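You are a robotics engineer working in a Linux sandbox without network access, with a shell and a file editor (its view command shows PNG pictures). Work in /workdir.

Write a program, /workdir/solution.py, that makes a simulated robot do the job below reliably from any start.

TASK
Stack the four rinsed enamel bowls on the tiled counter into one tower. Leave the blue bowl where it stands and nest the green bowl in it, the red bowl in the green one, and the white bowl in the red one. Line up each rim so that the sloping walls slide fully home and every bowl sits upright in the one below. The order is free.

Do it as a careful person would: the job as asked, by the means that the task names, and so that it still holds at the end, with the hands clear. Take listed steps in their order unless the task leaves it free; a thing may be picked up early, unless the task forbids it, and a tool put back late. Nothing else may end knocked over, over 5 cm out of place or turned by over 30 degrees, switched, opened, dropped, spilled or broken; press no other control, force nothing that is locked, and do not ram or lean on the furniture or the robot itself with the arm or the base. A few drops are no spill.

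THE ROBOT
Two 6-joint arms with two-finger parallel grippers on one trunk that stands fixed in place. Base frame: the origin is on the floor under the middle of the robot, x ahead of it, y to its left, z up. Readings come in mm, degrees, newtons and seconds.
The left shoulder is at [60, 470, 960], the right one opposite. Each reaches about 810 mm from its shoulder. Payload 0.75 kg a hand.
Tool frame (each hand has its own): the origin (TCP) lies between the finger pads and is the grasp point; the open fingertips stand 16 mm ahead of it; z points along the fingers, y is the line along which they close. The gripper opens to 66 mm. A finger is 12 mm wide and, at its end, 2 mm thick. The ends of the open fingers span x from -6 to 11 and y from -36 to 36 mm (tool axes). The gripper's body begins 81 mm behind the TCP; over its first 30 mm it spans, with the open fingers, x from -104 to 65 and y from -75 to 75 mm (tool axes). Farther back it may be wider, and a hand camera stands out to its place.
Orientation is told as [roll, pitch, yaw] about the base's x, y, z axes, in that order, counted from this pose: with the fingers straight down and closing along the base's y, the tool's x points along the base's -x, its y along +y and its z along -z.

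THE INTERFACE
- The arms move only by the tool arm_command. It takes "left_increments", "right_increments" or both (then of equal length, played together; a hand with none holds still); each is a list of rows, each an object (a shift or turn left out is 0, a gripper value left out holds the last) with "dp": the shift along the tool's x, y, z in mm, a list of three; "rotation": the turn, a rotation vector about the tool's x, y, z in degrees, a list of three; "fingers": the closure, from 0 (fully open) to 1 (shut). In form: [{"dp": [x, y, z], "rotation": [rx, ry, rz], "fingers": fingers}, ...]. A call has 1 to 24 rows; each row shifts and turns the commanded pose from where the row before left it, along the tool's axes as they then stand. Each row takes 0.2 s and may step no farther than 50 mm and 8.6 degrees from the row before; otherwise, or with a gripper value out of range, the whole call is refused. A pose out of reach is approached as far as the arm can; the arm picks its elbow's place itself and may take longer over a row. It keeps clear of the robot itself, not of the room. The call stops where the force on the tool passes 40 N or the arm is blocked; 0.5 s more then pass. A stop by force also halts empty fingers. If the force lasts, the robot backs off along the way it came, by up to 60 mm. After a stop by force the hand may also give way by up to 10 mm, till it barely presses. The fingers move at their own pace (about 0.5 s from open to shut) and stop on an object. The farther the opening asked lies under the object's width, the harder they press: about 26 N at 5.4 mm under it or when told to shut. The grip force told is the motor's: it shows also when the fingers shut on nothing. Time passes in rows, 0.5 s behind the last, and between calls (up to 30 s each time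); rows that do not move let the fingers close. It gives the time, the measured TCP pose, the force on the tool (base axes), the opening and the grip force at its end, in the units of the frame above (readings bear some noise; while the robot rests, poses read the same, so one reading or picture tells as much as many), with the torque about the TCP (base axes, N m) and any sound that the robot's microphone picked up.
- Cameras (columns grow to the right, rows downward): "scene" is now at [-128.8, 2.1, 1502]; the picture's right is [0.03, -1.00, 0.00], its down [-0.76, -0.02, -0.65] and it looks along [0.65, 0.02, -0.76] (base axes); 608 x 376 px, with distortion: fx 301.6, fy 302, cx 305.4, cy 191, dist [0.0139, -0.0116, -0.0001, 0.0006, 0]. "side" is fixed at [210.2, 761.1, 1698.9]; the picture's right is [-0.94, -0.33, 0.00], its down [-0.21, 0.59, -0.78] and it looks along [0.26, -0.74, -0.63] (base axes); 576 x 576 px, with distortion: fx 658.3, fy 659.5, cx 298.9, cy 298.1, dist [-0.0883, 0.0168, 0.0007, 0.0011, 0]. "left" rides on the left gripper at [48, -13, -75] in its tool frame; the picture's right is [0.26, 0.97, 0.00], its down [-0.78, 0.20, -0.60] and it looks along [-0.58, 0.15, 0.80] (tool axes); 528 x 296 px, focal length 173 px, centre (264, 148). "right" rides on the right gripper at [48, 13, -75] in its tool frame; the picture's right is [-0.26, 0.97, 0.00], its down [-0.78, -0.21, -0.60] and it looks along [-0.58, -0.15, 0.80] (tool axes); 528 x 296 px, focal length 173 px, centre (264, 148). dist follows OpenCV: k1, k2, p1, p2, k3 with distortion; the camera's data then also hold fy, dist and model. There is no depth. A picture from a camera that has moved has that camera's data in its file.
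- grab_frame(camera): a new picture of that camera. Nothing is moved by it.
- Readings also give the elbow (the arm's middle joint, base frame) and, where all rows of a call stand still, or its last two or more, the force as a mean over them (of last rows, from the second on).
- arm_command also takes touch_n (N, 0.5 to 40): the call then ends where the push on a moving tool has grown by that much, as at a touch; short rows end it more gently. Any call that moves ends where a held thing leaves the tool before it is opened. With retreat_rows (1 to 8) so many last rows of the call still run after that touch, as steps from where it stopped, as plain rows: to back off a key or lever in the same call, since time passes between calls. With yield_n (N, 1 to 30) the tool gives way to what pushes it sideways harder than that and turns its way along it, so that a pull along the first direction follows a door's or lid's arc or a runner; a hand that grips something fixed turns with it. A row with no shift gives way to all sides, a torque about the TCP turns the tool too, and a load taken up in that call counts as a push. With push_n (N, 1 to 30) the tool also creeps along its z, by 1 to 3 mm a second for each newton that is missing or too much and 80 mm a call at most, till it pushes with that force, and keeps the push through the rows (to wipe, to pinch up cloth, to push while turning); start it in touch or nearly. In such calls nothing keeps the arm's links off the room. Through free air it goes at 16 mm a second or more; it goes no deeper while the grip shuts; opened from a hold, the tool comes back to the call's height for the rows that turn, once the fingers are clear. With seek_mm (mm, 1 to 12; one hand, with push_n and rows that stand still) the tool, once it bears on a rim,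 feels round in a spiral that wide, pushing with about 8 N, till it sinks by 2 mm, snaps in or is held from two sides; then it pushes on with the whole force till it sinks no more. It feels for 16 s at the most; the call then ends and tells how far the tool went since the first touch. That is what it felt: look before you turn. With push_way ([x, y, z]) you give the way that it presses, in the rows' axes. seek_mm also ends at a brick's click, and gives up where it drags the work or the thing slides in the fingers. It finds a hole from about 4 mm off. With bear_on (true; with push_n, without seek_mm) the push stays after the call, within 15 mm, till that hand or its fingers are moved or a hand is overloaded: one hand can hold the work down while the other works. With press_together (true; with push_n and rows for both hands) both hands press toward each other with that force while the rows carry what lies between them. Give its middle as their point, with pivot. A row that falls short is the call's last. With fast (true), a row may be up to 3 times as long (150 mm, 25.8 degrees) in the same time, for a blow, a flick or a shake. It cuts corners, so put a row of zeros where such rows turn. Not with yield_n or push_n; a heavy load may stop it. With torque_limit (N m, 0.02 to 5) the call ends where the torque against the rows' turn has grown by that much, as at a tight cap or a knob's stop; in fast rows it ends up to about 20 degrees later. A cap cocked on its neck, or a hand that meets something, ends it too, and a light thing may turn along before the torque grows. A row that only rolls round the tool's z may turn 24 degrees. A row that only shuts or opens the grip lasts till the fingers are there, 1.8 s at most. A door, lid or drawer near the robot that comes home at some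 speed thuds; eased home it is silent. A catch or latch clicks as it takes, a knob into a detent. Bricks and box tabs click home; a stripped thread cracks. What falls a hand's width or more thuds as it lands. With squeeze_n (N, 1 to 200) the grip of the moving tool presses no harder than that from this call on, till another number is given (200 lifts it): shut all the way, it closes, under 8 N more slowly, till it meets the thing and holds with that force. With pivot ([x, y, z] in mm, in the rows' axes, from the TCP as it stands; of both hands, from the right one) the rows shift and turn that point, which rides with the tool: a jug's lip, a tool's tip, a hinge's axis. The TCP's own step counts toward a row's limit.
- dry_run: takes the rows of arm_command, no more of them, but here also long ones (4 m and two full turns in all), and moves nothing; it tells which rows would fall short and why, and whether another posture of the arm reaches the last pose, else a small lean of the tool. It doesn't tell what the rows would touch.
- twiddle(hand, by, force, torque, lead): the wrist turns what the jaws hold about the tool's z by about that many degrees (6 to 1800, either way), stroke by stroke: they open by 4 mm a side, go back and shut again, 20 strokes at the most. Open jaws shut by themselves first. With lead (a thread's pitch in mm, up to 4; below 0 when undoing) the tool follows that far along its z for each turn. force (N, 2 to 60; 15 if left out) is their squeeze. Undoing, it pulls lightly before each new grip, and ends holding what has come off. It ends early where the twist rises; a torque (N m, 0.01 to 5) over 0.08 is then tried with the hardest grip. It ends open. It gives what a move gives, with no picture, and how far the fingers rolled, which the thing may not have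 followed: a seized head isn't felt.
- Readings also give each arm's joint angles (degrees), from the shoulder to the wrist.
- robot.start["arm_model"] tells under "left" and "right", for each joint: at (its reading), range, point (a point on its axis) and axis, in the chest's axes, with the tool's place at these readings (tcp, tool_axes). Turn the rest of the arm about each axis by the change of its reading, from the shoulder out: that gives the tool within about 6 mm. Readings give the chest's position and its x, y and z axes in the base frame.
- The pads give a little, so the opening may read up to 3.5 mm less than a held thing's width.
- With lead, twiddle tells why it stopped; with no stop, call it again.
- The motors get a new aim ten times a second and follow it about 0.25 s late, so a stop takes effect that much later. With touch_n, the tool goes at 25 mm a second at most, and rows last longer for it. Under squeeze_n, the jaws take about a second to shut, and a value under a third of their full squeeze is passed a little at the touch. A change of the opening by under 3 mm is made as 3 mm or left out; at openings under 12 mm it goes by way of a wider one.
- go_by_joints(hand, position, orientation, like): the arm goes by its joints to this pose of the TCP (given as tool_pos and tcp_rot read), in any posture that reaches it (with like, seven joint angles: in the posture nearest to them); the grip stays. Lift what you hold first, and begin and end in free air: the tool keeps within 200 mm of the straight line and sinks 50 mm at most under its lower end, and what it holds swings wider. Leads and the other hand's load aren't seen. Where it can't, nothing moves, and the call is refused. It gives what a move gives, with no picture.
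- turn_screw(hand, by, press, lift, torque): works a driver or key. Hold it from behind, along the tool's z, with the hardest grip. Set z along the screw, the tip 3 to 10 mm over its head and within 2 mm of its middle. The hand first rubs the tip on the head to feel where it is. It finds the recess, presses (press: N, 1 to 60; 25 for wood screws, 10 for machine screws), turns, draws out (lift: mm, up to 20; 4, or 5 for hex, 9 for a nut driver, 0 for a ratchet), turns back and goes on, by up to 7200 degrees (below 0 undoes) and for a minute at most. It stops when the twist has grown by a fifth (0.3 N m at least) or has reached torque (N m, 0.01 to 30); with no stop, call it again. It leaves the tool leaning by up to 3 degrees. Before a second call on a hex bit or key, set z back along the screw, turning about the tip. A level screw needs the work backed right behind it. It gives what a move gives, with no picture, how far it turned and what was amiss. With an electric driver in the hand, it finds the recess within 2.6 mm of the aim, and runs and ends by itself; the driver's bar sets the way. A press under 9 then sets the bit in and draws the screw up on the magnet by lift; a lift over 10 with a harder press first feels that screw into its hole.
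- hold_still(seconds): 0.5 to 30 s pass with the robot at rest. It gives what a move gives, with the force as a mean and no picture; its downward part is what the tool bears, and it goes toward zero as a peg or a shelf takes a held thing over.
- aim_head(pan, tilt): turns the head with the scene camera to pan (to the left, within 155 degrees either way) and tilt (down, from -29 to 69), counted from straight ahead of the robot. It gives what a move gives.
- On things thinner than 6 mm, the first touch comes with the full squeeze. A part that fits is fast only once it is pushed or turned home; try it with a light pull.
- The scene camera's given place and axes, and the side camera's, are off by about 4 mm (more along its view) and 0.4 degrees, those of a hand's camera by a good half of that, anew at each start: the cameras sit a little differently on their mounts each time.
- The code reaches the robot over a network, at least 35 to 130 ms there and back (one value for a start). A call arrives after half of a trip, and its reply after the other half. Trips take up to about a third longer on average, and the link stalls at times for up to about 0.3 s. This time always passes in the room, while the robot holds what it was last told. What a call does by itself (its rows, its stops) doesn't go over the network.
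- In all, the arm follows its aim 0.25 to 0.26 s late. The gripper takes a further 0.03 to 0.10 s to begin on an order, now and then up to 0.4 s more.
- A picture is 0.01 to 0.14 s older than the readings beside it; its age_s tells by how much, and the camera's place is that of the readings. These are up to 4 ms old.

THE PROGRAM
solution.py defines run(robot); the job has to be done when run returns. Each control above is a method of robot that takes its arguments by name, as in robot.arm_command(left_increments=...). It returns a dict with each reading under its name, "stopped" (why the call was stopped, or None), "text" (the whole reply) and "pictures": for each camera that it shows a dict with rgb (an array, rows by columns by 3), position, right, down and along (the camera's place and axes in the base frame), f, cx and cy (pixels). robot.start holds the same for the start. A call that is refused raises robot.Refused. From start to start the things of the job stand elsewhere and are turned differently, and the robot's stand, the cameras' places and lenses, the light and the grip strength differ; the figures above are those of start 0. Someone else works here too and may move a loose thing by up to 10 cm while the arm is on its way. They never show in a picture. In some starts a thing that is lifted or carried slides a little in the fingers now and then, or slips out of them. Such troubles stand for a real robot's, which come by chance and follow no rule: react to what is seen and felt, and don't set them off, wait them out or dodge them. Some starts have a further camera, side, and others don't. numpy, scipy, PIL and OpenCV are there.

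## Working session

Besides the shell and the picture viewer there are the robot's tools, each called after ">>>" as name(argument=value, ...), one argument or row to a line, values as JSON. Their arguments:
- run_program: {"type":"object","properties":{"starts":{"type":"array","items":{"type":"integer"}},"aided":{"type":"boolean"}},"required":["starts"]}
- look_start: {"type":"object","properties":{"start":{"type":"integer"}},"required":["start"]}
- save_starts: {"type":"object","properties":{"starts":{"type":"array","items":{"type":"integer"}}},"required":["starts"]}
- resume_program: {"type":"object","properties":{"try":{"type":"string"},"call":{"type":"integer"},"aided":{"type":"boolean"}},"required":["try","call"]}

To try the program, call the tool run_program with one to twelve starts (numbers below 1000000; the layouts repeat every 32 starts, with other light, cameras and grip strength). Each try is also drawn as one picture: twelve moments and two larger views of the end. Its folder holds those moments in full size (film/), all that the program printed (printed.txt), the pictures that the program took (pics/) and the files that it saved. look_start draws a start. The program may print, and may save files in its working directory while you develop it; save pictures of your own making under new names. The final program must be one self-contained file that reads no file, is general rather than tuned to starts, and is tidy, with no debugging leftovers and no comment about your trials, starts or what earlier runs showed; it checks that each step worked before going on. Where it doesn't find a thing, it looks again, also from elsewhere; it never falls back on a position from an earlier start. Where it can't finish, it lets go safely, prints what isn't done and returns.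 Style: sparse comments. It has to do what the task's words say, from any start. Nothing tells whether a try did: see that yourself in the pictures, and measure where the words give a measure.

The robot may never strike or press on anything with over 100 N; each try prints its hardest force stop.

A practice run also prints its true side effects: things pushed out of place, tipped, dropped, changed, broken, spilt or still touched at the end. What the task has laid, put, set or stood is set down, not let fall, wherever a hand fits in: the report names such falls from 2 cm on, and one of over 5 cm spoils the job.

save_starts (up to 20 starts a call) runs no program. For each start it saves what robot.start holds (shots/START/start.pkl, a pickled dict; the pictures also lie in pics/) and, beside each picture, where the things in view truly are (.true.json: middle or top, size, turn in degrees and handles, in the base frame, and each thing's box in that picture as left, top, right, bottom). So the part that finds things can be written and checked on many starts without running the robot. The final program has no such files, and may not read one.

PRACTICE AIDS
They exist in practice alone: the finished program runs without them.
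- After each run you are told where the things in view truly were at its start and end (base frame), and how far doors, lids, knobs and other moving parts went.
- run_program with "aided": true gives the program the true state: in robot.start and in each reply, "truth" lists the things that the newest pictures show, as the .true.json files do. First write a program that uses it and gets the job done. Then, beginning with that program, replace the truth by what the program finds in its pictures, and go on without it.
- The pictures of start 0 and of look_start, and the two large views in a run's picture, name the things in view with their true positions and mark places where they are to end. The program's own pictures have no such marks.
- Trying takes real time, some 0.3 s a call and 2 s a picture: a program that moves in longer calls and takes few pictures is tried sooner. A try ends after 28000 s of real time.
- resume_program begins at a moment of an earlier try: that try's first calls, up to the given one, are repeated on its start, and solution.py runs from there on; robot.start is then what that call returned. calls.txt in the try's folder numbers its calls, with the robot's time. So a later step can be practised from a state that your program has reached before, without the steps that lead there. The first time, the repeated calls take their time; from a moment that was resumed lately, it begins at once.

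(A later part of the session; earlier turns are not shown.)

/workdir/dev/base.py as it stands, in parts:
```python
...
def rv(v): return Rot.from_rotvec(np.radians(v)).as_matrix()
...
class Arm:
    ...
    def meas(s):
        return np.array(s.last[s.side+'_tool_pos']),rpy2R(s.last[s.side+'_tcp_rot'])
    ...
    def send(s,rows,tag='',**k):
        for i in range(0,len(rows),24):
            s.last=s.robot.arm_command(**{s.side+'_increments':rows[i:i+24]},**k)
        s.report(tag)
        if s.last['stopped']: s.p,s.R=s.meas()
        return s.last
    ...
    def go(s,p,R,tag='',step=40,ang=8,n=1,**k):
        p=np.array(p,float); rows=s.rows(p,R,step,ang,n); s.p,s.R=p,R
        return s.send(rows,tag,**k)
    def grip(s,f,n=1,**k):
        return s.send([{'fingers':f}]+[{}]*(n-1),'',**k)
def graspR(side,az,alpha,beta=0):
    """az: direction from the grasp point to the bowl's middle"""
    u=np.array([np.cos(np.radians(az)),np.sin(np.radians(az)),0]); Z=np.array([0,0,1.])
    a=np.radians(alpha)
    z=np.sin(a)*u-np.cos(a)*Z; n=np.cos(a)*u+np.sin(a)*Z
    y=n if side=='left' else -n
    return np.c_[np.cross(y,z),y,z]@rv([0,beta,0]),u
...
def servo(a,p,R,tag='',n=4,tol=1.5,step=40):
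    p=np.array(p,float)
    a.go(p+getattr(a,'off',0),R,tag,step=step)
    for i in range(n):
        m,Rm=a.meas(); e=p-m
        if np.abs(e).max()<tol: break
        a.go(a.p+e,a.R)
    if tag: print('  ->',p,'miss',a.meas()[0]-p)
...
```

>>> run_program(
  starts=[0],
  aided=true,
)

```text
start 0: the program ran to its end; ended at 106 s after 127 calls; force stops 1, the hardest at 40 N; side effects: none; picture: runs/006_start0/film.png
truly, at the start (base frame, mm): enamel bowl middle [559.0, -184.0, 951.0], turned 112.0 degrees; enamel bowl top [505.0, 12.0, 924.0], turned -97.0 degrees; enamel bowl middle [559.0, 261.0, 951.0], turned -165.0 degrees; enamel bowl top [560.0, -186.0, 924.0], turned 112.0 degrees; enamel bowl middle [591.0, -481.0, 951.0], turned -54.0 degrees; enamel bowl top [561.0, 262.0, 924.0], turned -165.0 degrees; enamel bowl middle [505.0, 10.0, 951.0], turned -97.0 degrees; stove oven dial middle [390.0, 657.0, 833.0], turned to 0.0 degrees (shut 0.0, open 260.0)
truly, at the end (base frame, mm): enamel bowl middle [462.0, 21.0, 966.0], turned 102.0 degrees; enamel bowl middle [559.0, 261.0, 951.0], turned -165.0 degrees; enamel bowl top [462.0, 19.0, 939.0], turned 102.0 degrees; enamel bowl middle [591.0, -481.0, 951.0], turned -54.0 degrees; enamel bowl middle [462.0, 16.0, 951.0], turned -98.0 degrees; stove oven dial middle [390.0, 657.0, 833.0], turned to 0.0 degrees (shut 0.0, open 260.0); left hot plate heat dial middle [739.0, -160.0, 959.0], turned to 210.0 degrees (shut 210.0, open 0.0); blender speed dial middle [762.0, 150.0, 975.0], turned to 0.0 degrees (shut 0.0, open 110.0)
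truly, parts that move: stove oven dial turns from 0 (shut) to 260 (open) degrees: 0 at the start, 0 to 0 on the way, 0 at the end; left hot plate heat dial turns from 210 (shut) to 0 (open) degrees: 210 at the start, 210 to 210 on the way, 210 at the end; right hot plate heat dial turns from 210 (shut) to 0 (open) degrees: 210 at the start, 210 to 210 on the way, 210 at the end; dish cabinet right drawer slides from 0 (shut) to 312 (open) mm: 0 at the start, 0 to 0 on the way, 0 at the end; blender speed dial turns from 0 (shut) to 110 (open) degrees: 0 at the start, 0 to 0 on the way, 0 at the end; dish cabinet left drawer slides from 0 (shut) to 312 (open) mm: 0 at the start, 0 to 0 on the way, 0 at the end
 1071.0] gap 6.8 F [-5.1, -5.3, -1.8] err [  -6.    25.2 -271.2]
near rel [ 3.7 -0.3 20. ] tilt 4 7 dyaw 0.0 blue [500.0, 3.0, 1033.0] gap 6.8 F [22.0, 27.9, 10.5] err [  -0.7   28.4 -297.1]
down rel [ 3.7 -0.3 20. ] tilt 4 7 dyaw 0.0 blue [500.0, 3.0, 1028.0] gap 6.8 F [23.0, 29.1, 10.2] err [  -0.5   28.5 -295.8]
down rel [ 2.6  0.7 20. ] tilt 4 7 dyaw 0.0 blue [500.0, 2.0, 1022.0] gap 6.8 F [23.4, 29.3, 10.3] err [  -0.8   28.2 -295.6]
down rel [ 3.6 -0.3 20. ] tilt 4 7 dyaw 0.0 blue [499.0, 2.0, 1016.0] gap 6.8 F [23.7, 28.9, 9.4] err [  -1.2   27.6 -295.3]
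down rel [ 3.6  0.7 20. ] tilt 4 8 dyaw 0.0 blue [499.0, 1.0, 1010.0] gap 6.8 F [23.3, 28.2, 8.0] err [  -1.5   27.2 -295.5]
open rel [ 0.5 -0.3 15. ] tilt 0 0 dyaw 0.0 blue [490.0, 3.0, 951.0] gap 10.1 F [20.6, 25.9, 10.2] err [  -1.4   27.  -287.3]
DONE rel [ 0.5 -0.3 15. ] tilt 0 0 dyaw 0.0 blue [490.0, 3.0, 951.0] gap 65.5 F [-6.8, -8.6, -3.4] err [  -8.6   25.1 -278.7]
 t 78.5 cmd [ 418.4   12.6 1067.9] err [  18.1   40.  -124.5] [ 6.6 -7.4 -6.3] F [-0.3, 1.0, -1.7] T [0.24, -0.47, 0.16] gap 65.9 0.7 stopped in row 10 (right hand): the force on the tool passed its limit at 40 N (the readings are from after the stop); the commanded pose is now the measured one
lifted rel [ 2.2 -1.3 24. ] tilt 4 5 dyaw 0.0 blue [491.0, 11.0, 1061.0] gap 8.3 F [-17.2, -22.7, -15.6] err [-0.3 -3.5  3.1]
over rel [ 2.8 -0.3 24. ] tilt 4 5 dyaw 1.0 blue [488.0, 5.0, 1109.0] gap 8.3 F [-6.2, -6.3, -4.0] err [ -15.1    3.3 -120.9]
near rel [ 2.8 -1.3 25. ] tilt 4 5 dyaw 1.0 blue [488.0, 5.0, 1111.0] gap 8.3 F [-4.4, -3.4, -3.2] err [ -12.3    2.4 -140.1]
near rel [ 3.8 -0.3 24. ] tilt 2 6 dyaw 0.0 blue [489.0, 8.0, 1075.0] gap 8.3 F [21.1, 25.6, 11.1] err [  -5.8    7.1 -163.2]
down rel [ 3.8 -0.3 24. ] tilt 2 6 dyaw 0.0 blue [488.0, 9.0, 1070.0] gap 8.3 F [23.1, 26.3, 13.2] err [  -7.3    8.1 -162.5]
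down rel [ 3.8 -0.3 24. ] tilt 2 6 dyaw 0.0 blue [488.0, 9.0, 1062.0] gap 8.3 F [23.8, 28.2, 12.1] err [  -7.1    8.4 -163.5]
down rel [ 3.8 -0.3 24. ] tilt 2 6 dyaw 0.0 blue [487.0, 8.0, 1057.0] gap 8.3 F [22.8, 27.7, 11.6] err [  -7.8    6.8 -163.5]
down rel [ 3.8 -0.3 24. ] tilt 2 6 dyaw 0.0 blue [487.0, 7.0, 1051.0] gap 8.3 F [21.8, 26.6, 10.6] err [  -8.3    6.1 -163.1]
open rel [ 0.2  0.7 15. ] tilt 0 0 dyaw 0.0 blue [462.0, 16.0, 951.0] gap 10.1 F [18.1, 22.0, 12.0] err [  -8.5    6.  -155.3]
DONE rel [ 0.2  0.7 15. ] tilt 0 0 dyaw 0.0 blue [462.0, 16.0, 951.0] gap 65.9 F [7.1, 8.4, 1.4] err [ -12.1    9.7 -172.9]
```

```bash
cd /workdir; cat $(ls -d runs/* | tail -1)/printed.txt | cut -c1-260
```

```text
lifted rel [  55.6 -196.2  101. ] tilt 3 0 dyaw 9.0 blue [505.0, 10.0, 951.0] gap 3.2 F [0.4, -0.3, -8.6] err [  2.1   1.4 -20.2]
over rel [-0.1  2.  66. ] tilt 3 0 dyaw -20.0 blue [505.0, 10.0, 951.0] gap 3.2 F [12.9, 13.1, 6.5] err [ 2.7  0.8 -8.6]
near rel [-1.1 -0.  31. ] tilt 3 0 dyaw -20.0 blue [505.0, 10.0, 951.0] gap 3.2 F [18.8, 20.2, 4.4] err [  1.8   1.4 -22.3]
near rel [-1.1 -0.  31. ] tilt 2 0 dyaw -19.0 blue [505.0, 11.0, 951.0] gap 3.2 F [16.4, 18.6, 7.9] err [  0.7   1.8 -13.6]
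down rel [-1.1 -0.  31. ] tilt 2 0 dyaw -19.0 blue [505.0, 11.0, 951.0] gap 3.2 F [15.6, 17.0, 9.1] err [ 0.3  1.6 -7.7]
down rel [-1.1 -0.  31. ] tilt 2 0 dyaw -19.0 blue [505.0, 11.0, 951.0] gap 3.2 F [13.9, 15.9, 11.7] err [ 0.5  2.1 -2.3]
down rel [ 0.9 -0.  31. ] tilt 2 0 dyaw -19.0 blue [505.0, 11.0, 951.0] gap 3.2 F [12.1, 14.5, 10.4] err [0.9 2.4 0.3]
down rel [ 0.9 -0.  31. ] tilt 2 0 dyaw -20.0 blue [505.0, 11.0, 951.0] gap 3.2 F [11.7, 12.7, 13.0] err [0.8 2.7 5.8]
open rel [ 0.9 -0.  31. ] tilt 2 0 dyaw -19.0 blue [505.0, 11.0, 951.0] gap 10.1 F [6.4, 7.2, 4.8] err [0.7 2.8 6.3]
DONE rel [-0.1 -0.  30. ] tilt 1 0 dyaw -20.0 blue [505.0, 11.0, 951.0] gap 65.9 F [7.5, 8.1, 6.5] err [  0.7   2.6 -21.9]
lifted rel [ -2.  -0. 124.] tilt 2 0 dyaw -19.0 blue [504.0, 11.0, 951.0] gap 3.2 F [-19.5, -20.1, -14.0] err [-1.2  0.2 -2. ]
over rel [-3.7  0.7 74. ] tilt 4 0 dyaw 1.0 blue [504.0, 11.0, 951.0] gap 3.2 F [-10.4, -15.7, -11.4] err [  2.    1.8 -11.1]
near rel [-1.7  0.7 32. ] tilt 5 0 dyaw 1.0 blue [504.0, 11.0, 951.0] gap 3.2 F [18.7, 24.6, 4.8] err [  0.4   3.  -23.9]
near rel [-0.8 -0.3 23. ] tilt 5 0 dyaw 0.0 blue [505.0, 11.0, 951.0] gap 3.2 F [18.3, 24.5, 4.6] err [  0.5   3.  -23.3]
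down rel [-0.8 -0.3 20. ] tilt 4 0 dyaw 0.0 blue [506.0, 11.0, 951.0] gap 3.2 F [18.2, 23.3, 5.0] err [  1.    3.1 -20.4]
down rel [-0.8 -0.3 20. ] tilt 4 0 dyaw 0.0 blue [506.0, 12.0, 951.0] gap 3.2 F [16.0, 22.2, 6.4] err [  1.5   3.7 -14.3]
down rel [-1.8 -0.3 20. ] tilt 3 1 dyaw 0.0 blue [506.0, 12.0, 951.0] gap 3.2 F [15.1, 20.6, 8.4] err [ 0.3  3.4 -8.7]
down rel [-1.8 -0.3 19. ] tilt 3 1 dyaw 0.0 blue [506.0, 12.0, 952.0] gap 3.2 F [13.4, 19.0, 9.6] err [-0.2  3.4 -3. ]
open rel [-0.8 -0.3 16. ] tilt 1 0 dyaw 0.0 blue [506.0, 12.0, 951.0] gap 10.1 F [3.0, 3.9, 2.4] err [-0.6  3.7 -2.8]
DONE rel [ 0.5  0.7 15. ] tilt 0 0 dyaw 0.0 blue [506.0, 13.0, 951.0] gap 65.9 F [-1.0, -2.1, -8.2] err [  4.1   2.3 -21.5]
lifted rel [ 1.7 -0.3 19. ] tilt 2 4 dyaw 0.0 blue [507.0, 14.0, 1049.0] gap 6.8 F [-7.9, -9.7, -5.2] err [ 0.7  0.  -5.4]
over rel [ 2.7 -0.3 20. ] tilt 2 6 dyaw 0.0 blue [500.0, 4.0, 1069.0] gap 6.8 F [-5.2, -5.4, -2.6] err [  -8.4   26.5 -248.1]
near rel [ 2.7 -0.3 20. ] tilt 2 6 dyaw 0.0 blue [500.0, 3.0, 1071.0] gap 6.8 F [-5.1, -5.3, -1.8] err [  -6.    25.2 -271.2]
near rel [ 3.7 -0.3 20. ] tilt 4 7 dyaw 0.0 blue [500.0, 3.0, 1033.0] gap 6.8 F [22.0, 27.9, 10.5] err [  -0.7   28.4 -297.1]
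down rel [ 3.7 -0.3 20. ] tilt 4 7 dyaw 0.0 blue [500.0, 3.0, 1028.0] gap 6.8 F [23.0, 29.1, 10.2] err [  -0.5   28.5 -295.8]
down rel [ 2.6  0.7 20. ] tilt 4 7 dyaw 0.0 blue [500.0, 2.0, 1022.0] gap 6.8 F [23.4, 29.3, 10.3] err [  -0.8   28.2 -295.6]
down rel [ 3.6 -0.3 20. ] tilt 4 7 dyaw 0.0 blue [499.0, 2.0, 1016.0] gap 6.8 F [23.7, 28.9, 9.4] err [  -1.2   27.6 -295.3]
down rel [ 3.6  0.7 20. ] tilt 4 8 dyaw 0.0 blue [499.0, 1.0, 1010.0] gap 6.8 F [23.3, 28.2, 8.0] err [  -1.5   27.2 -295.5]
open rel [ 0.5 -0.3 15. ] tilt 0 0 dyaw 0.0 blue [490.0, 3.0, 951.0] gap 10.1 F [20.6, 25.9, 10.2] err [  -1.4   27.  -287.3]
DONE rel [ 0.5 -0.3 15. ] tilt 0 0 dyaw 0.0 blue [490.0, 3.0, 951.0] gap 65.5 F [-6.8, -8.6, -3.4] err [  -8.6   25.1 -278.7]
 t 78.5 cmd [ 418.4   12.6 1067.9] err [  18.1   40.  -124.5] [ 6.6 -7.4 -6.3] F [-0.3, 1.0, -1.7] T [0.24, -0.47, 0.16] gap 65.9 0.7 stopped in row 10 (right hand): the force on the tool passed its limit at 40 N (the readings are from after the stop); the com
lifted rel [ 2.2 -1.3 24. ] tilt 4 5 dyaw 0.0 blue [491.0, 11.0, 1061.0] gap 8.3 F [-17.2, -22.7, -15.6] err [-0.3 -3.5  3.1]
over rel [ 2.8 -0.3 24. ] tilt 4 5 dyaw 1.0 blue [488.0, 5.0, 1109.0] gap 8.3 F [-6.2, -6.3, -4.0] err [ -15.1    3.3 -120.9]
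near rel [ 2.8 -1.3 25. ] tilt 4 5 dyaw 1.0 blue [488.0, 5.0, 1111.0] gap 8.3 F [-4.4, -3.4, -3.2] err [ -12.3    2.4 -140.1]
near rel [ 3.8 -0.3 24. ] tilt 2 6 dyaw 0.0 blue [489.0, 8.0, 1075.0] gap 8.3 F [21.1, 25.6, 11.1] err [  -5.8    7.1 -163.2]
down rel [ 3.8 -0.3 24. ] tilt 2 6 dyaw 0.0 blue [488.0, 9.0, 1070.0] gap 8.3 F [23.1, 26.3, 13.2] err [  -7.3    8.1 -162.5]
down rel [ 3.8 -0.3 24. ] tilt 2 6 dyaw 0.0 blue [488.0, 9.0, 1062.0] gap 8.3 F [23.8, 28.2, 12.1] err [  -7.1    8.4 -163.5]
down rel [ 3.8 -0.3 24. ] tilt 2 6 dyaw 0.0 blue [487.0, 8.0, 1057.0] gap 8.3 F [22.8, 27.7, 11.6] err [  -7.8    6.8 -163.5]
down rel [ 3.8 -0.3 24. ] tilt 2 6 dyaw 0.0 blue [487.0, 7.0, 1051.0] gap 8.3 F [21.8, 26.6, 10.6] err [  -8.3    6.1 -163.1]
open rel [ 0.2  0.7 15. ] tilt 0 0 dyaw 0.0 blue [462.0, 16.0, 951.0] gap 10.1 F [18.1, 22.0, 12.0] err [  -8.5    6.  -155.3]
DONE rel [ 0.2  0.7 15. ] tilt 0 0 dyaw 0.0 blue [462.0, 16.0, 951.0] gap 65.9 F [7.1, 8.4, 1.4] err [ -12.1    9.7 -172.9]
```

```bash
cd /workdir; cat > dev/lg.py <<'E'
import pickle,sys
from PIL import Image
L=pickle.load(open('runs/006_start0/log.pkl','rb'))
print([(i,l[0]) for i,l in enumerate(L)][:22])
M=Image.new('RGB',(792*2,444*3))
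for k,i in enumerate([4,9,14,15,19,21]):
    M.paste(Image.fromarray(L[i][1]['rgb']).resize((792,444),Image.BICUBIC),(792*(k%2),444*(k//2)))
M.save('v.png')
M=Image.new('RGB',(1200,450))
for k,i in enumerate([10,20]): M.paste(Image.fromarray(L[i][1]['rgb']).crop((200,260,360,380)).resize((600,450),Image.BICUBIC),(600*k,0))
M.save('v2.png')
E
python3 dev/lg.py
```

```text
[(0, 'side'), (1, 'right'), (2, 'side'), (3, 'side'), (4, 'right'), (5, 'right'), (6, 'right'), (7, 'right'), (8, 'right'), (9, 'right'), (10, 'side'), (11, 'right'), (12, 'side'), (13, 'side'), (14, 'right'), (15, 'right'), (16, 'right'), (17, 'right'), (18, 'right'), (19, 'right'), (20, 'side'), (21, 'right')]
```

View /workdir/v.png

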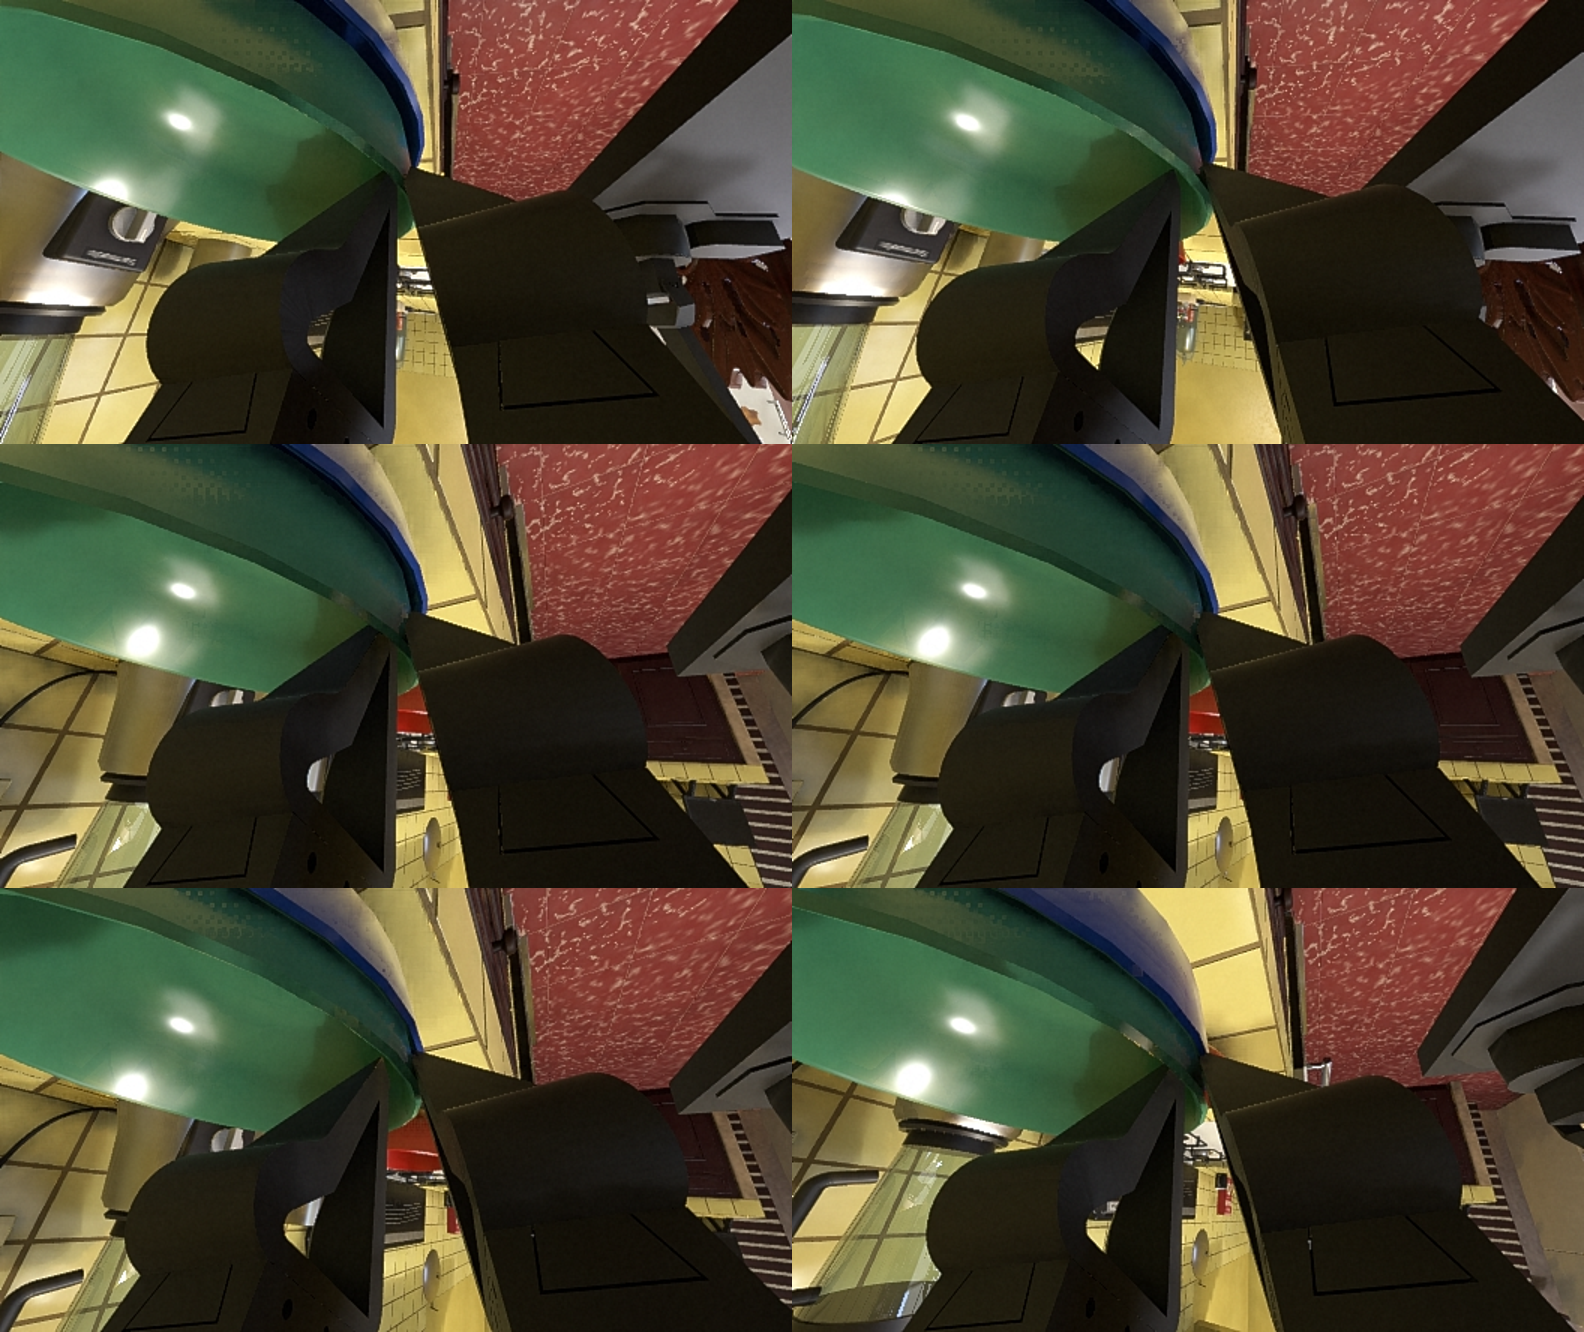

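View /workdir/v2.png

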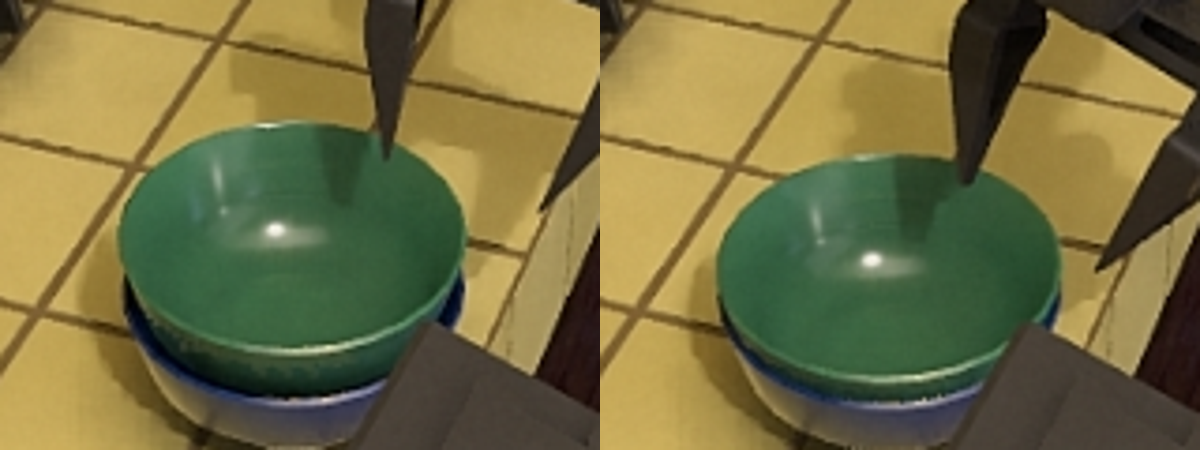

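```bash
cd /workdir; cat > dev/fr.py <<'E'
import pickle,sys
sys.path.insert(0,'dev')
from base import *
d=pickle.load(open('shots/0/start.pkl','rb'))
def fk(m,q):
    R=np.eye(3);t=np.zeros(3);P=[];A=[]
    for i in range(7):
        p=R@m['point'][i]+t; ax=R@m['axis'][i]; P.append(p);A.append(ax)
        Q=rv(ax*(q[i]-m['at'][i])); R=Q@R; t=Q@(t-p)+p
    return np.array(P),np.array(A),R@m['tcp']+t
for run in ('004','006'):
  L=pickle.load(open(f'runs/{run}_start0/log.pkl','rb')); prev=None
  for l in L:
    r=l[3]; q=r['right_joint angles']
    if q==prev: continue
    prev=q
    P,A,t=fk(d['arm_model']['right'],q)
    tau=[A[i]@(np.cross(t-P[i],r['right_force'])/1000+r['right_ft_torque']) for i in (0,1,3,4,5,6)]
    print(np.delete(q,2),'d %.0f'%np.linalg.norm(P[5]-P[1]),'|F| %.0f'%np.linalg.norm(r['right_force']),' '.join('%5.2f'%x for x in tau))
E
python3 dev/fr.py | awk 'NR%2==0' | head -50
```

```text
[ 28.7   9.3  84.9  16.9  57.  -57.3] d 485 |F| 7 -0.11 -2.86 -2.68  0.19 -0.64 -0.05
[ 29.9  16.1  91.3  20.1  44.1 -62.1] d 464 |F| 5 -0.38 -1.91 -1.49 -0.16 -0.16 -0.15
[ 29.8  15.3  75.6  15.9  62.5 -54.9] d 513 |F| 10 -0.30  4.70  3.21 -0.49  0.31 -0.02
[ 27.5   1.4 112.9  73.7  20.8 -99.2] d 383 |F| 6 -0.34 -2.42 -2.57  0.25 -0.11 -0.09
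[  29.5   13.1  110.5   98.7   18.3 -124.3] d 392 |F| 9  0.26 -1.24  1.35 -0.20  0.45 -0.02
[ 29.5   7.8 102.   53.1  22.7 -75.8] d 426 |F| 8  0.00  4.05  2.87 -0.31  0.19  0.06
[ 30.6   0.8 106.3  33.1  34.9 -64.1] d 409 |F| 6 -0.27 -2.54 -2.68  0.21 -0.60 -0.08
[ 32.8   9.9 105.1  36.3  29.2 -66.7] d 414 |F| 5  0.30 -0.17 -1.48  0.20 -0.49 -0.03
[ 46.7  26.7  63.3  22.9  51.1 -49.1] d 544 |F| 22  0.95  1.98  5.62 -0.40  3.68 -0.00
[ 46.8  27.8  63.6  22.8  50.5 -49.2] d 544 |F| 14 -0.75 -1.88 -3.91  0.23 -2.26 -0.02
[ 46.8  27.8  65.3  23.4  48.8 -50.2] d 540 |F| 12 -0.80 -1.99 -3.59  0.18 -1.94 -0.03
[ 46.8  27.7  67.7  24.3  46.9 -51.4] d 534 |F| 15 -0.24 -2.27 -4.36  0.41 -2.30 -0.06
[ 46.8  27.7  68.9  24.7  45.4 -52. ] d 531 |F| 11 -1.53 -2.47 -3.72  0.04 -1.83 -0.06
[ 46.8  27.7  70.6  25.6  43.8 -53.3] d 526 |F| 10 -0.21 -2.01 -3.16  0.25 -1.41 -0.06
[ 46.8  27.7  72.3  26.4  42.1 -54.4] d 522 |F| 9 -0.56 -2.66 -3.32  0.24 -1.30 -0.05
[ 46.8  27.7  73.5  27.3  40.6 -55.6] d 519 |F| 7  0.60 -3.46 -2.98  0.45 -0.72 -0.04
[ 46.9  27.8  60.3  21.8  53.5 -47.4] d 551 |F| 14  0.19  2.63  4.30 -0.41  2.40  0.04
[ 27.7  15.7  70.8  18.6  68.6 -60.1] d 526 |F| 9 -0.30  4.28  3.03 -0.48  0.40  0.02
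[ 47.7  33.8  54.1  13.6  65.  -51. ] d 564 |F| 28 -1.31 -0.67 -5.69 -0.00 -4.81  0.01
[ 47.7  32.6  57.   14.1  62.  -51.9] d 558 |F| 25 -1.06 -3.80 -6.96  0.24 -4.40  0.06
[ 47.7  32.   59.   14.6  59.6 -53.2] d 554 |F| 22 -0.27 -5.24 -7.27  0.42 -4.09 -0.10
[ 47.8  31.7  59.6  14.7  58.9 -53.4] d 553 |F| 11 -0.27 -2.04 -3.20  0.14 -1.72 -0.03
[ 47.8  37.2  32.5  12.8  80.4 -47.4] d 595 |F| 31  1.79  4.39  6.86  0.18  5.99  0.03
[ 53.2  38.4  47.   -0.7  64.6 -23.1] d 577 |F| 31 -0.09 -1.07 -6.07  0.11 -5.38  0.08
[ 52.9  38.1  50.   -0.7  61.6 -23.3] d 572 |F| 30 -0.28 -1.61 -6.34 -0.03 -5.14  0.07
[ 53.   36.9  52.7  -0.6  58.8 -23.3] d 567 |F| 27  0.22 -4.03 -7.33  0.06 -4.86  0.04
[ 53.   36.3  53.9  -0.5  57.5 -23.3] d 564 |F| 5 -0.01 -1.02 -1.49 -0.05 -0.77 -0.03
[ 52.1  46.7  15.2   2.1  86.1 -28.2] d 605 |F| 14  0.32  1.40  2.08  0.27  2.47  0.06
[ 51.6  45.2  13.1   2.6  89.9 -28.6] d 606 |F| 8  0.53 -0.33  0.45  0.31  1.15  0.05
[ 51.7  40.1  30.5   2.6  80.  -28.6] d 597 |F| 38 -0.35 -1.54 -6.19  0.17 -7.02  0.13
[ 51.7  37.9  36.8   2.6  75.9 -28.7] d 591 |F| 39 -0.80 -1.39 -6.69  0.03 -6.95  0.15
[ 51.7  36.3  39.7   2.5  73.5 -29.1] d 587 |F| 35 -0.32 -2.33 -6.86  0.11 -6.30  0.05
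[ 52.8  34.6  36.1   1.4  77.2 -25.8] d 592 |F| 32  0.09  5.18  7.82  0.05  6.23  0.07
[ 50.2  41.4  13.    7.1  93.8 -34.4] d 606 |F| 6  0.81  0.61  0.84  0.23  1.01  0.01
[ 50.5  36.7  29.5   7.1  84.6 -34.9] d 598 |F| 37 -1.50 -2.05 -6.22 -0.13 -6.91  0.11
[ 50.5  33.9  37.2   7.1  79.8 -35.5] d 590 |F| 38 -0.87 -1.34 -6.57  0.10 -6.84  0.14
[ 50.5  31.7  41.2   7.1  76.6 -36.2] d 585 |F| 31 -0.58 -2.72 -6.61  0.07 -5.72 -0.05
```

```bash
cd /workdir; cat > dev/e5.py <<'E'
Z=np.array([0,0,1.])
def run(robot):
    a=Arm(robot,'right')
    LOG=[]
    def get(cam='right'):
        r=robot.grab_frame(camera=cam); LOG.append((cam,r['pictures'][cam],r['truth'],a.last))
        T=[t for t in r['truth'] if 'bowl' in t['name'] and 'centre' in t]
        T=[t for t in T if -300<t['centre'][1]<150]
        T.sort(key=lambda t:(t['centre'][2],-t['centre'][1]))
        return T[-1],T[0]
    def axis(t):
        g=np.array(t['centre']); y=np.radians(t['yaw']); g[:2]-=2.2*np.array([np.cos(y),np.sin(y)]); return g
    def show(tag,cam='right'):
        t,b=get(cam)
        print(tag,'rel',axis(t)-axis(b),'tilt',t['tilt'],b['tilt'],'dyaw',(t['yaw']-b['yaw']+20)%40-20,'blue',b['centre'],b['yaw'],'gap',a.last['right_finger_gap'],'F',a.last['right_force'],'err',a.meas()[0]-a.p)
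        return t,b
    def twist(c,angles,dz=0):
        rows=[]
        for w in angles:
            Q=rv([0,0,w]); p=c+Q@(a.p-c)+Z*dz; rows+=a.rows(p,Q@a.R,ang=4); a.p,a.R=p,Q@a.R
        a.send(rows)
    t,b=get('scene')
    key=int(b['centre'][0])
    deltas={505:(5,-9,13),486:(-5,9,-13),461:(3,-7,16),511:(-3,11,20)}[key]
    beta=40
    g=axis(t)
    az=t['yaw']+20+40*np.round((170-t['yaw']-20)/40)
    R,u=graspR('right',az-180,13,-beta)
    p=g-u*68+Z*27
    f=np.cross(Z,u)
    a.go(p-f*80+Z*70,R); get()
    a.go(p-f*20+Z*35,R); get()
    servo(a,p,R,step=15); get()
    a.grip(1,2); get()
    a.go(p*[1,1,0]+Z*1080,R,step=20)
    t,b=show('lifted')
    off=(t['yaw']+20-az+20)%40-20
    for k,delta in enumerate(deltas):
        az=b['yaw']+delta-off+20+40*np.round((177-b['yaw']-20-delta)/40)
        R,u=graspR('right',az-180,13,-beta)
        p=axis(b)-u*68+Z*(27+45)
        if k==0: a.go(p+Z*40-f*40,R)
        a.go(p+Z*10,R)
        a.go(p-Z*5,R)
        t,b=show('over')
        a.go(a.p+(axis(b)-axis(t))*[1,1,0]-Z*3,R,step=10)
        a.go(a.p*[1,1,0]+Z*(951+27+15-8),R,step=5)
        t,b=show('down')
        c=axis(b)
        twist(c,[6,-12,6]); t,b=show('wig6')
        twist(c,[3,-6,3],-1); t,b=show('wig3')
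        if k<2:
            a.go(a.p+Z*75,a.R,step=10); t,b=show('up')
    a.grip(0.85,2); show('open')
    a.go(a.p-R[:,2]*30+Z*50,R,step=10); a.grip(0)
    t,b=show('DONE','scene')
    a.go(p-f*80+Z*70,R); get()
    pickle.dump(LOG,open('log.pkl','wb'))
E
cat dev/base.py dev/e5.py > solution.py
```

```text
(no output)
```

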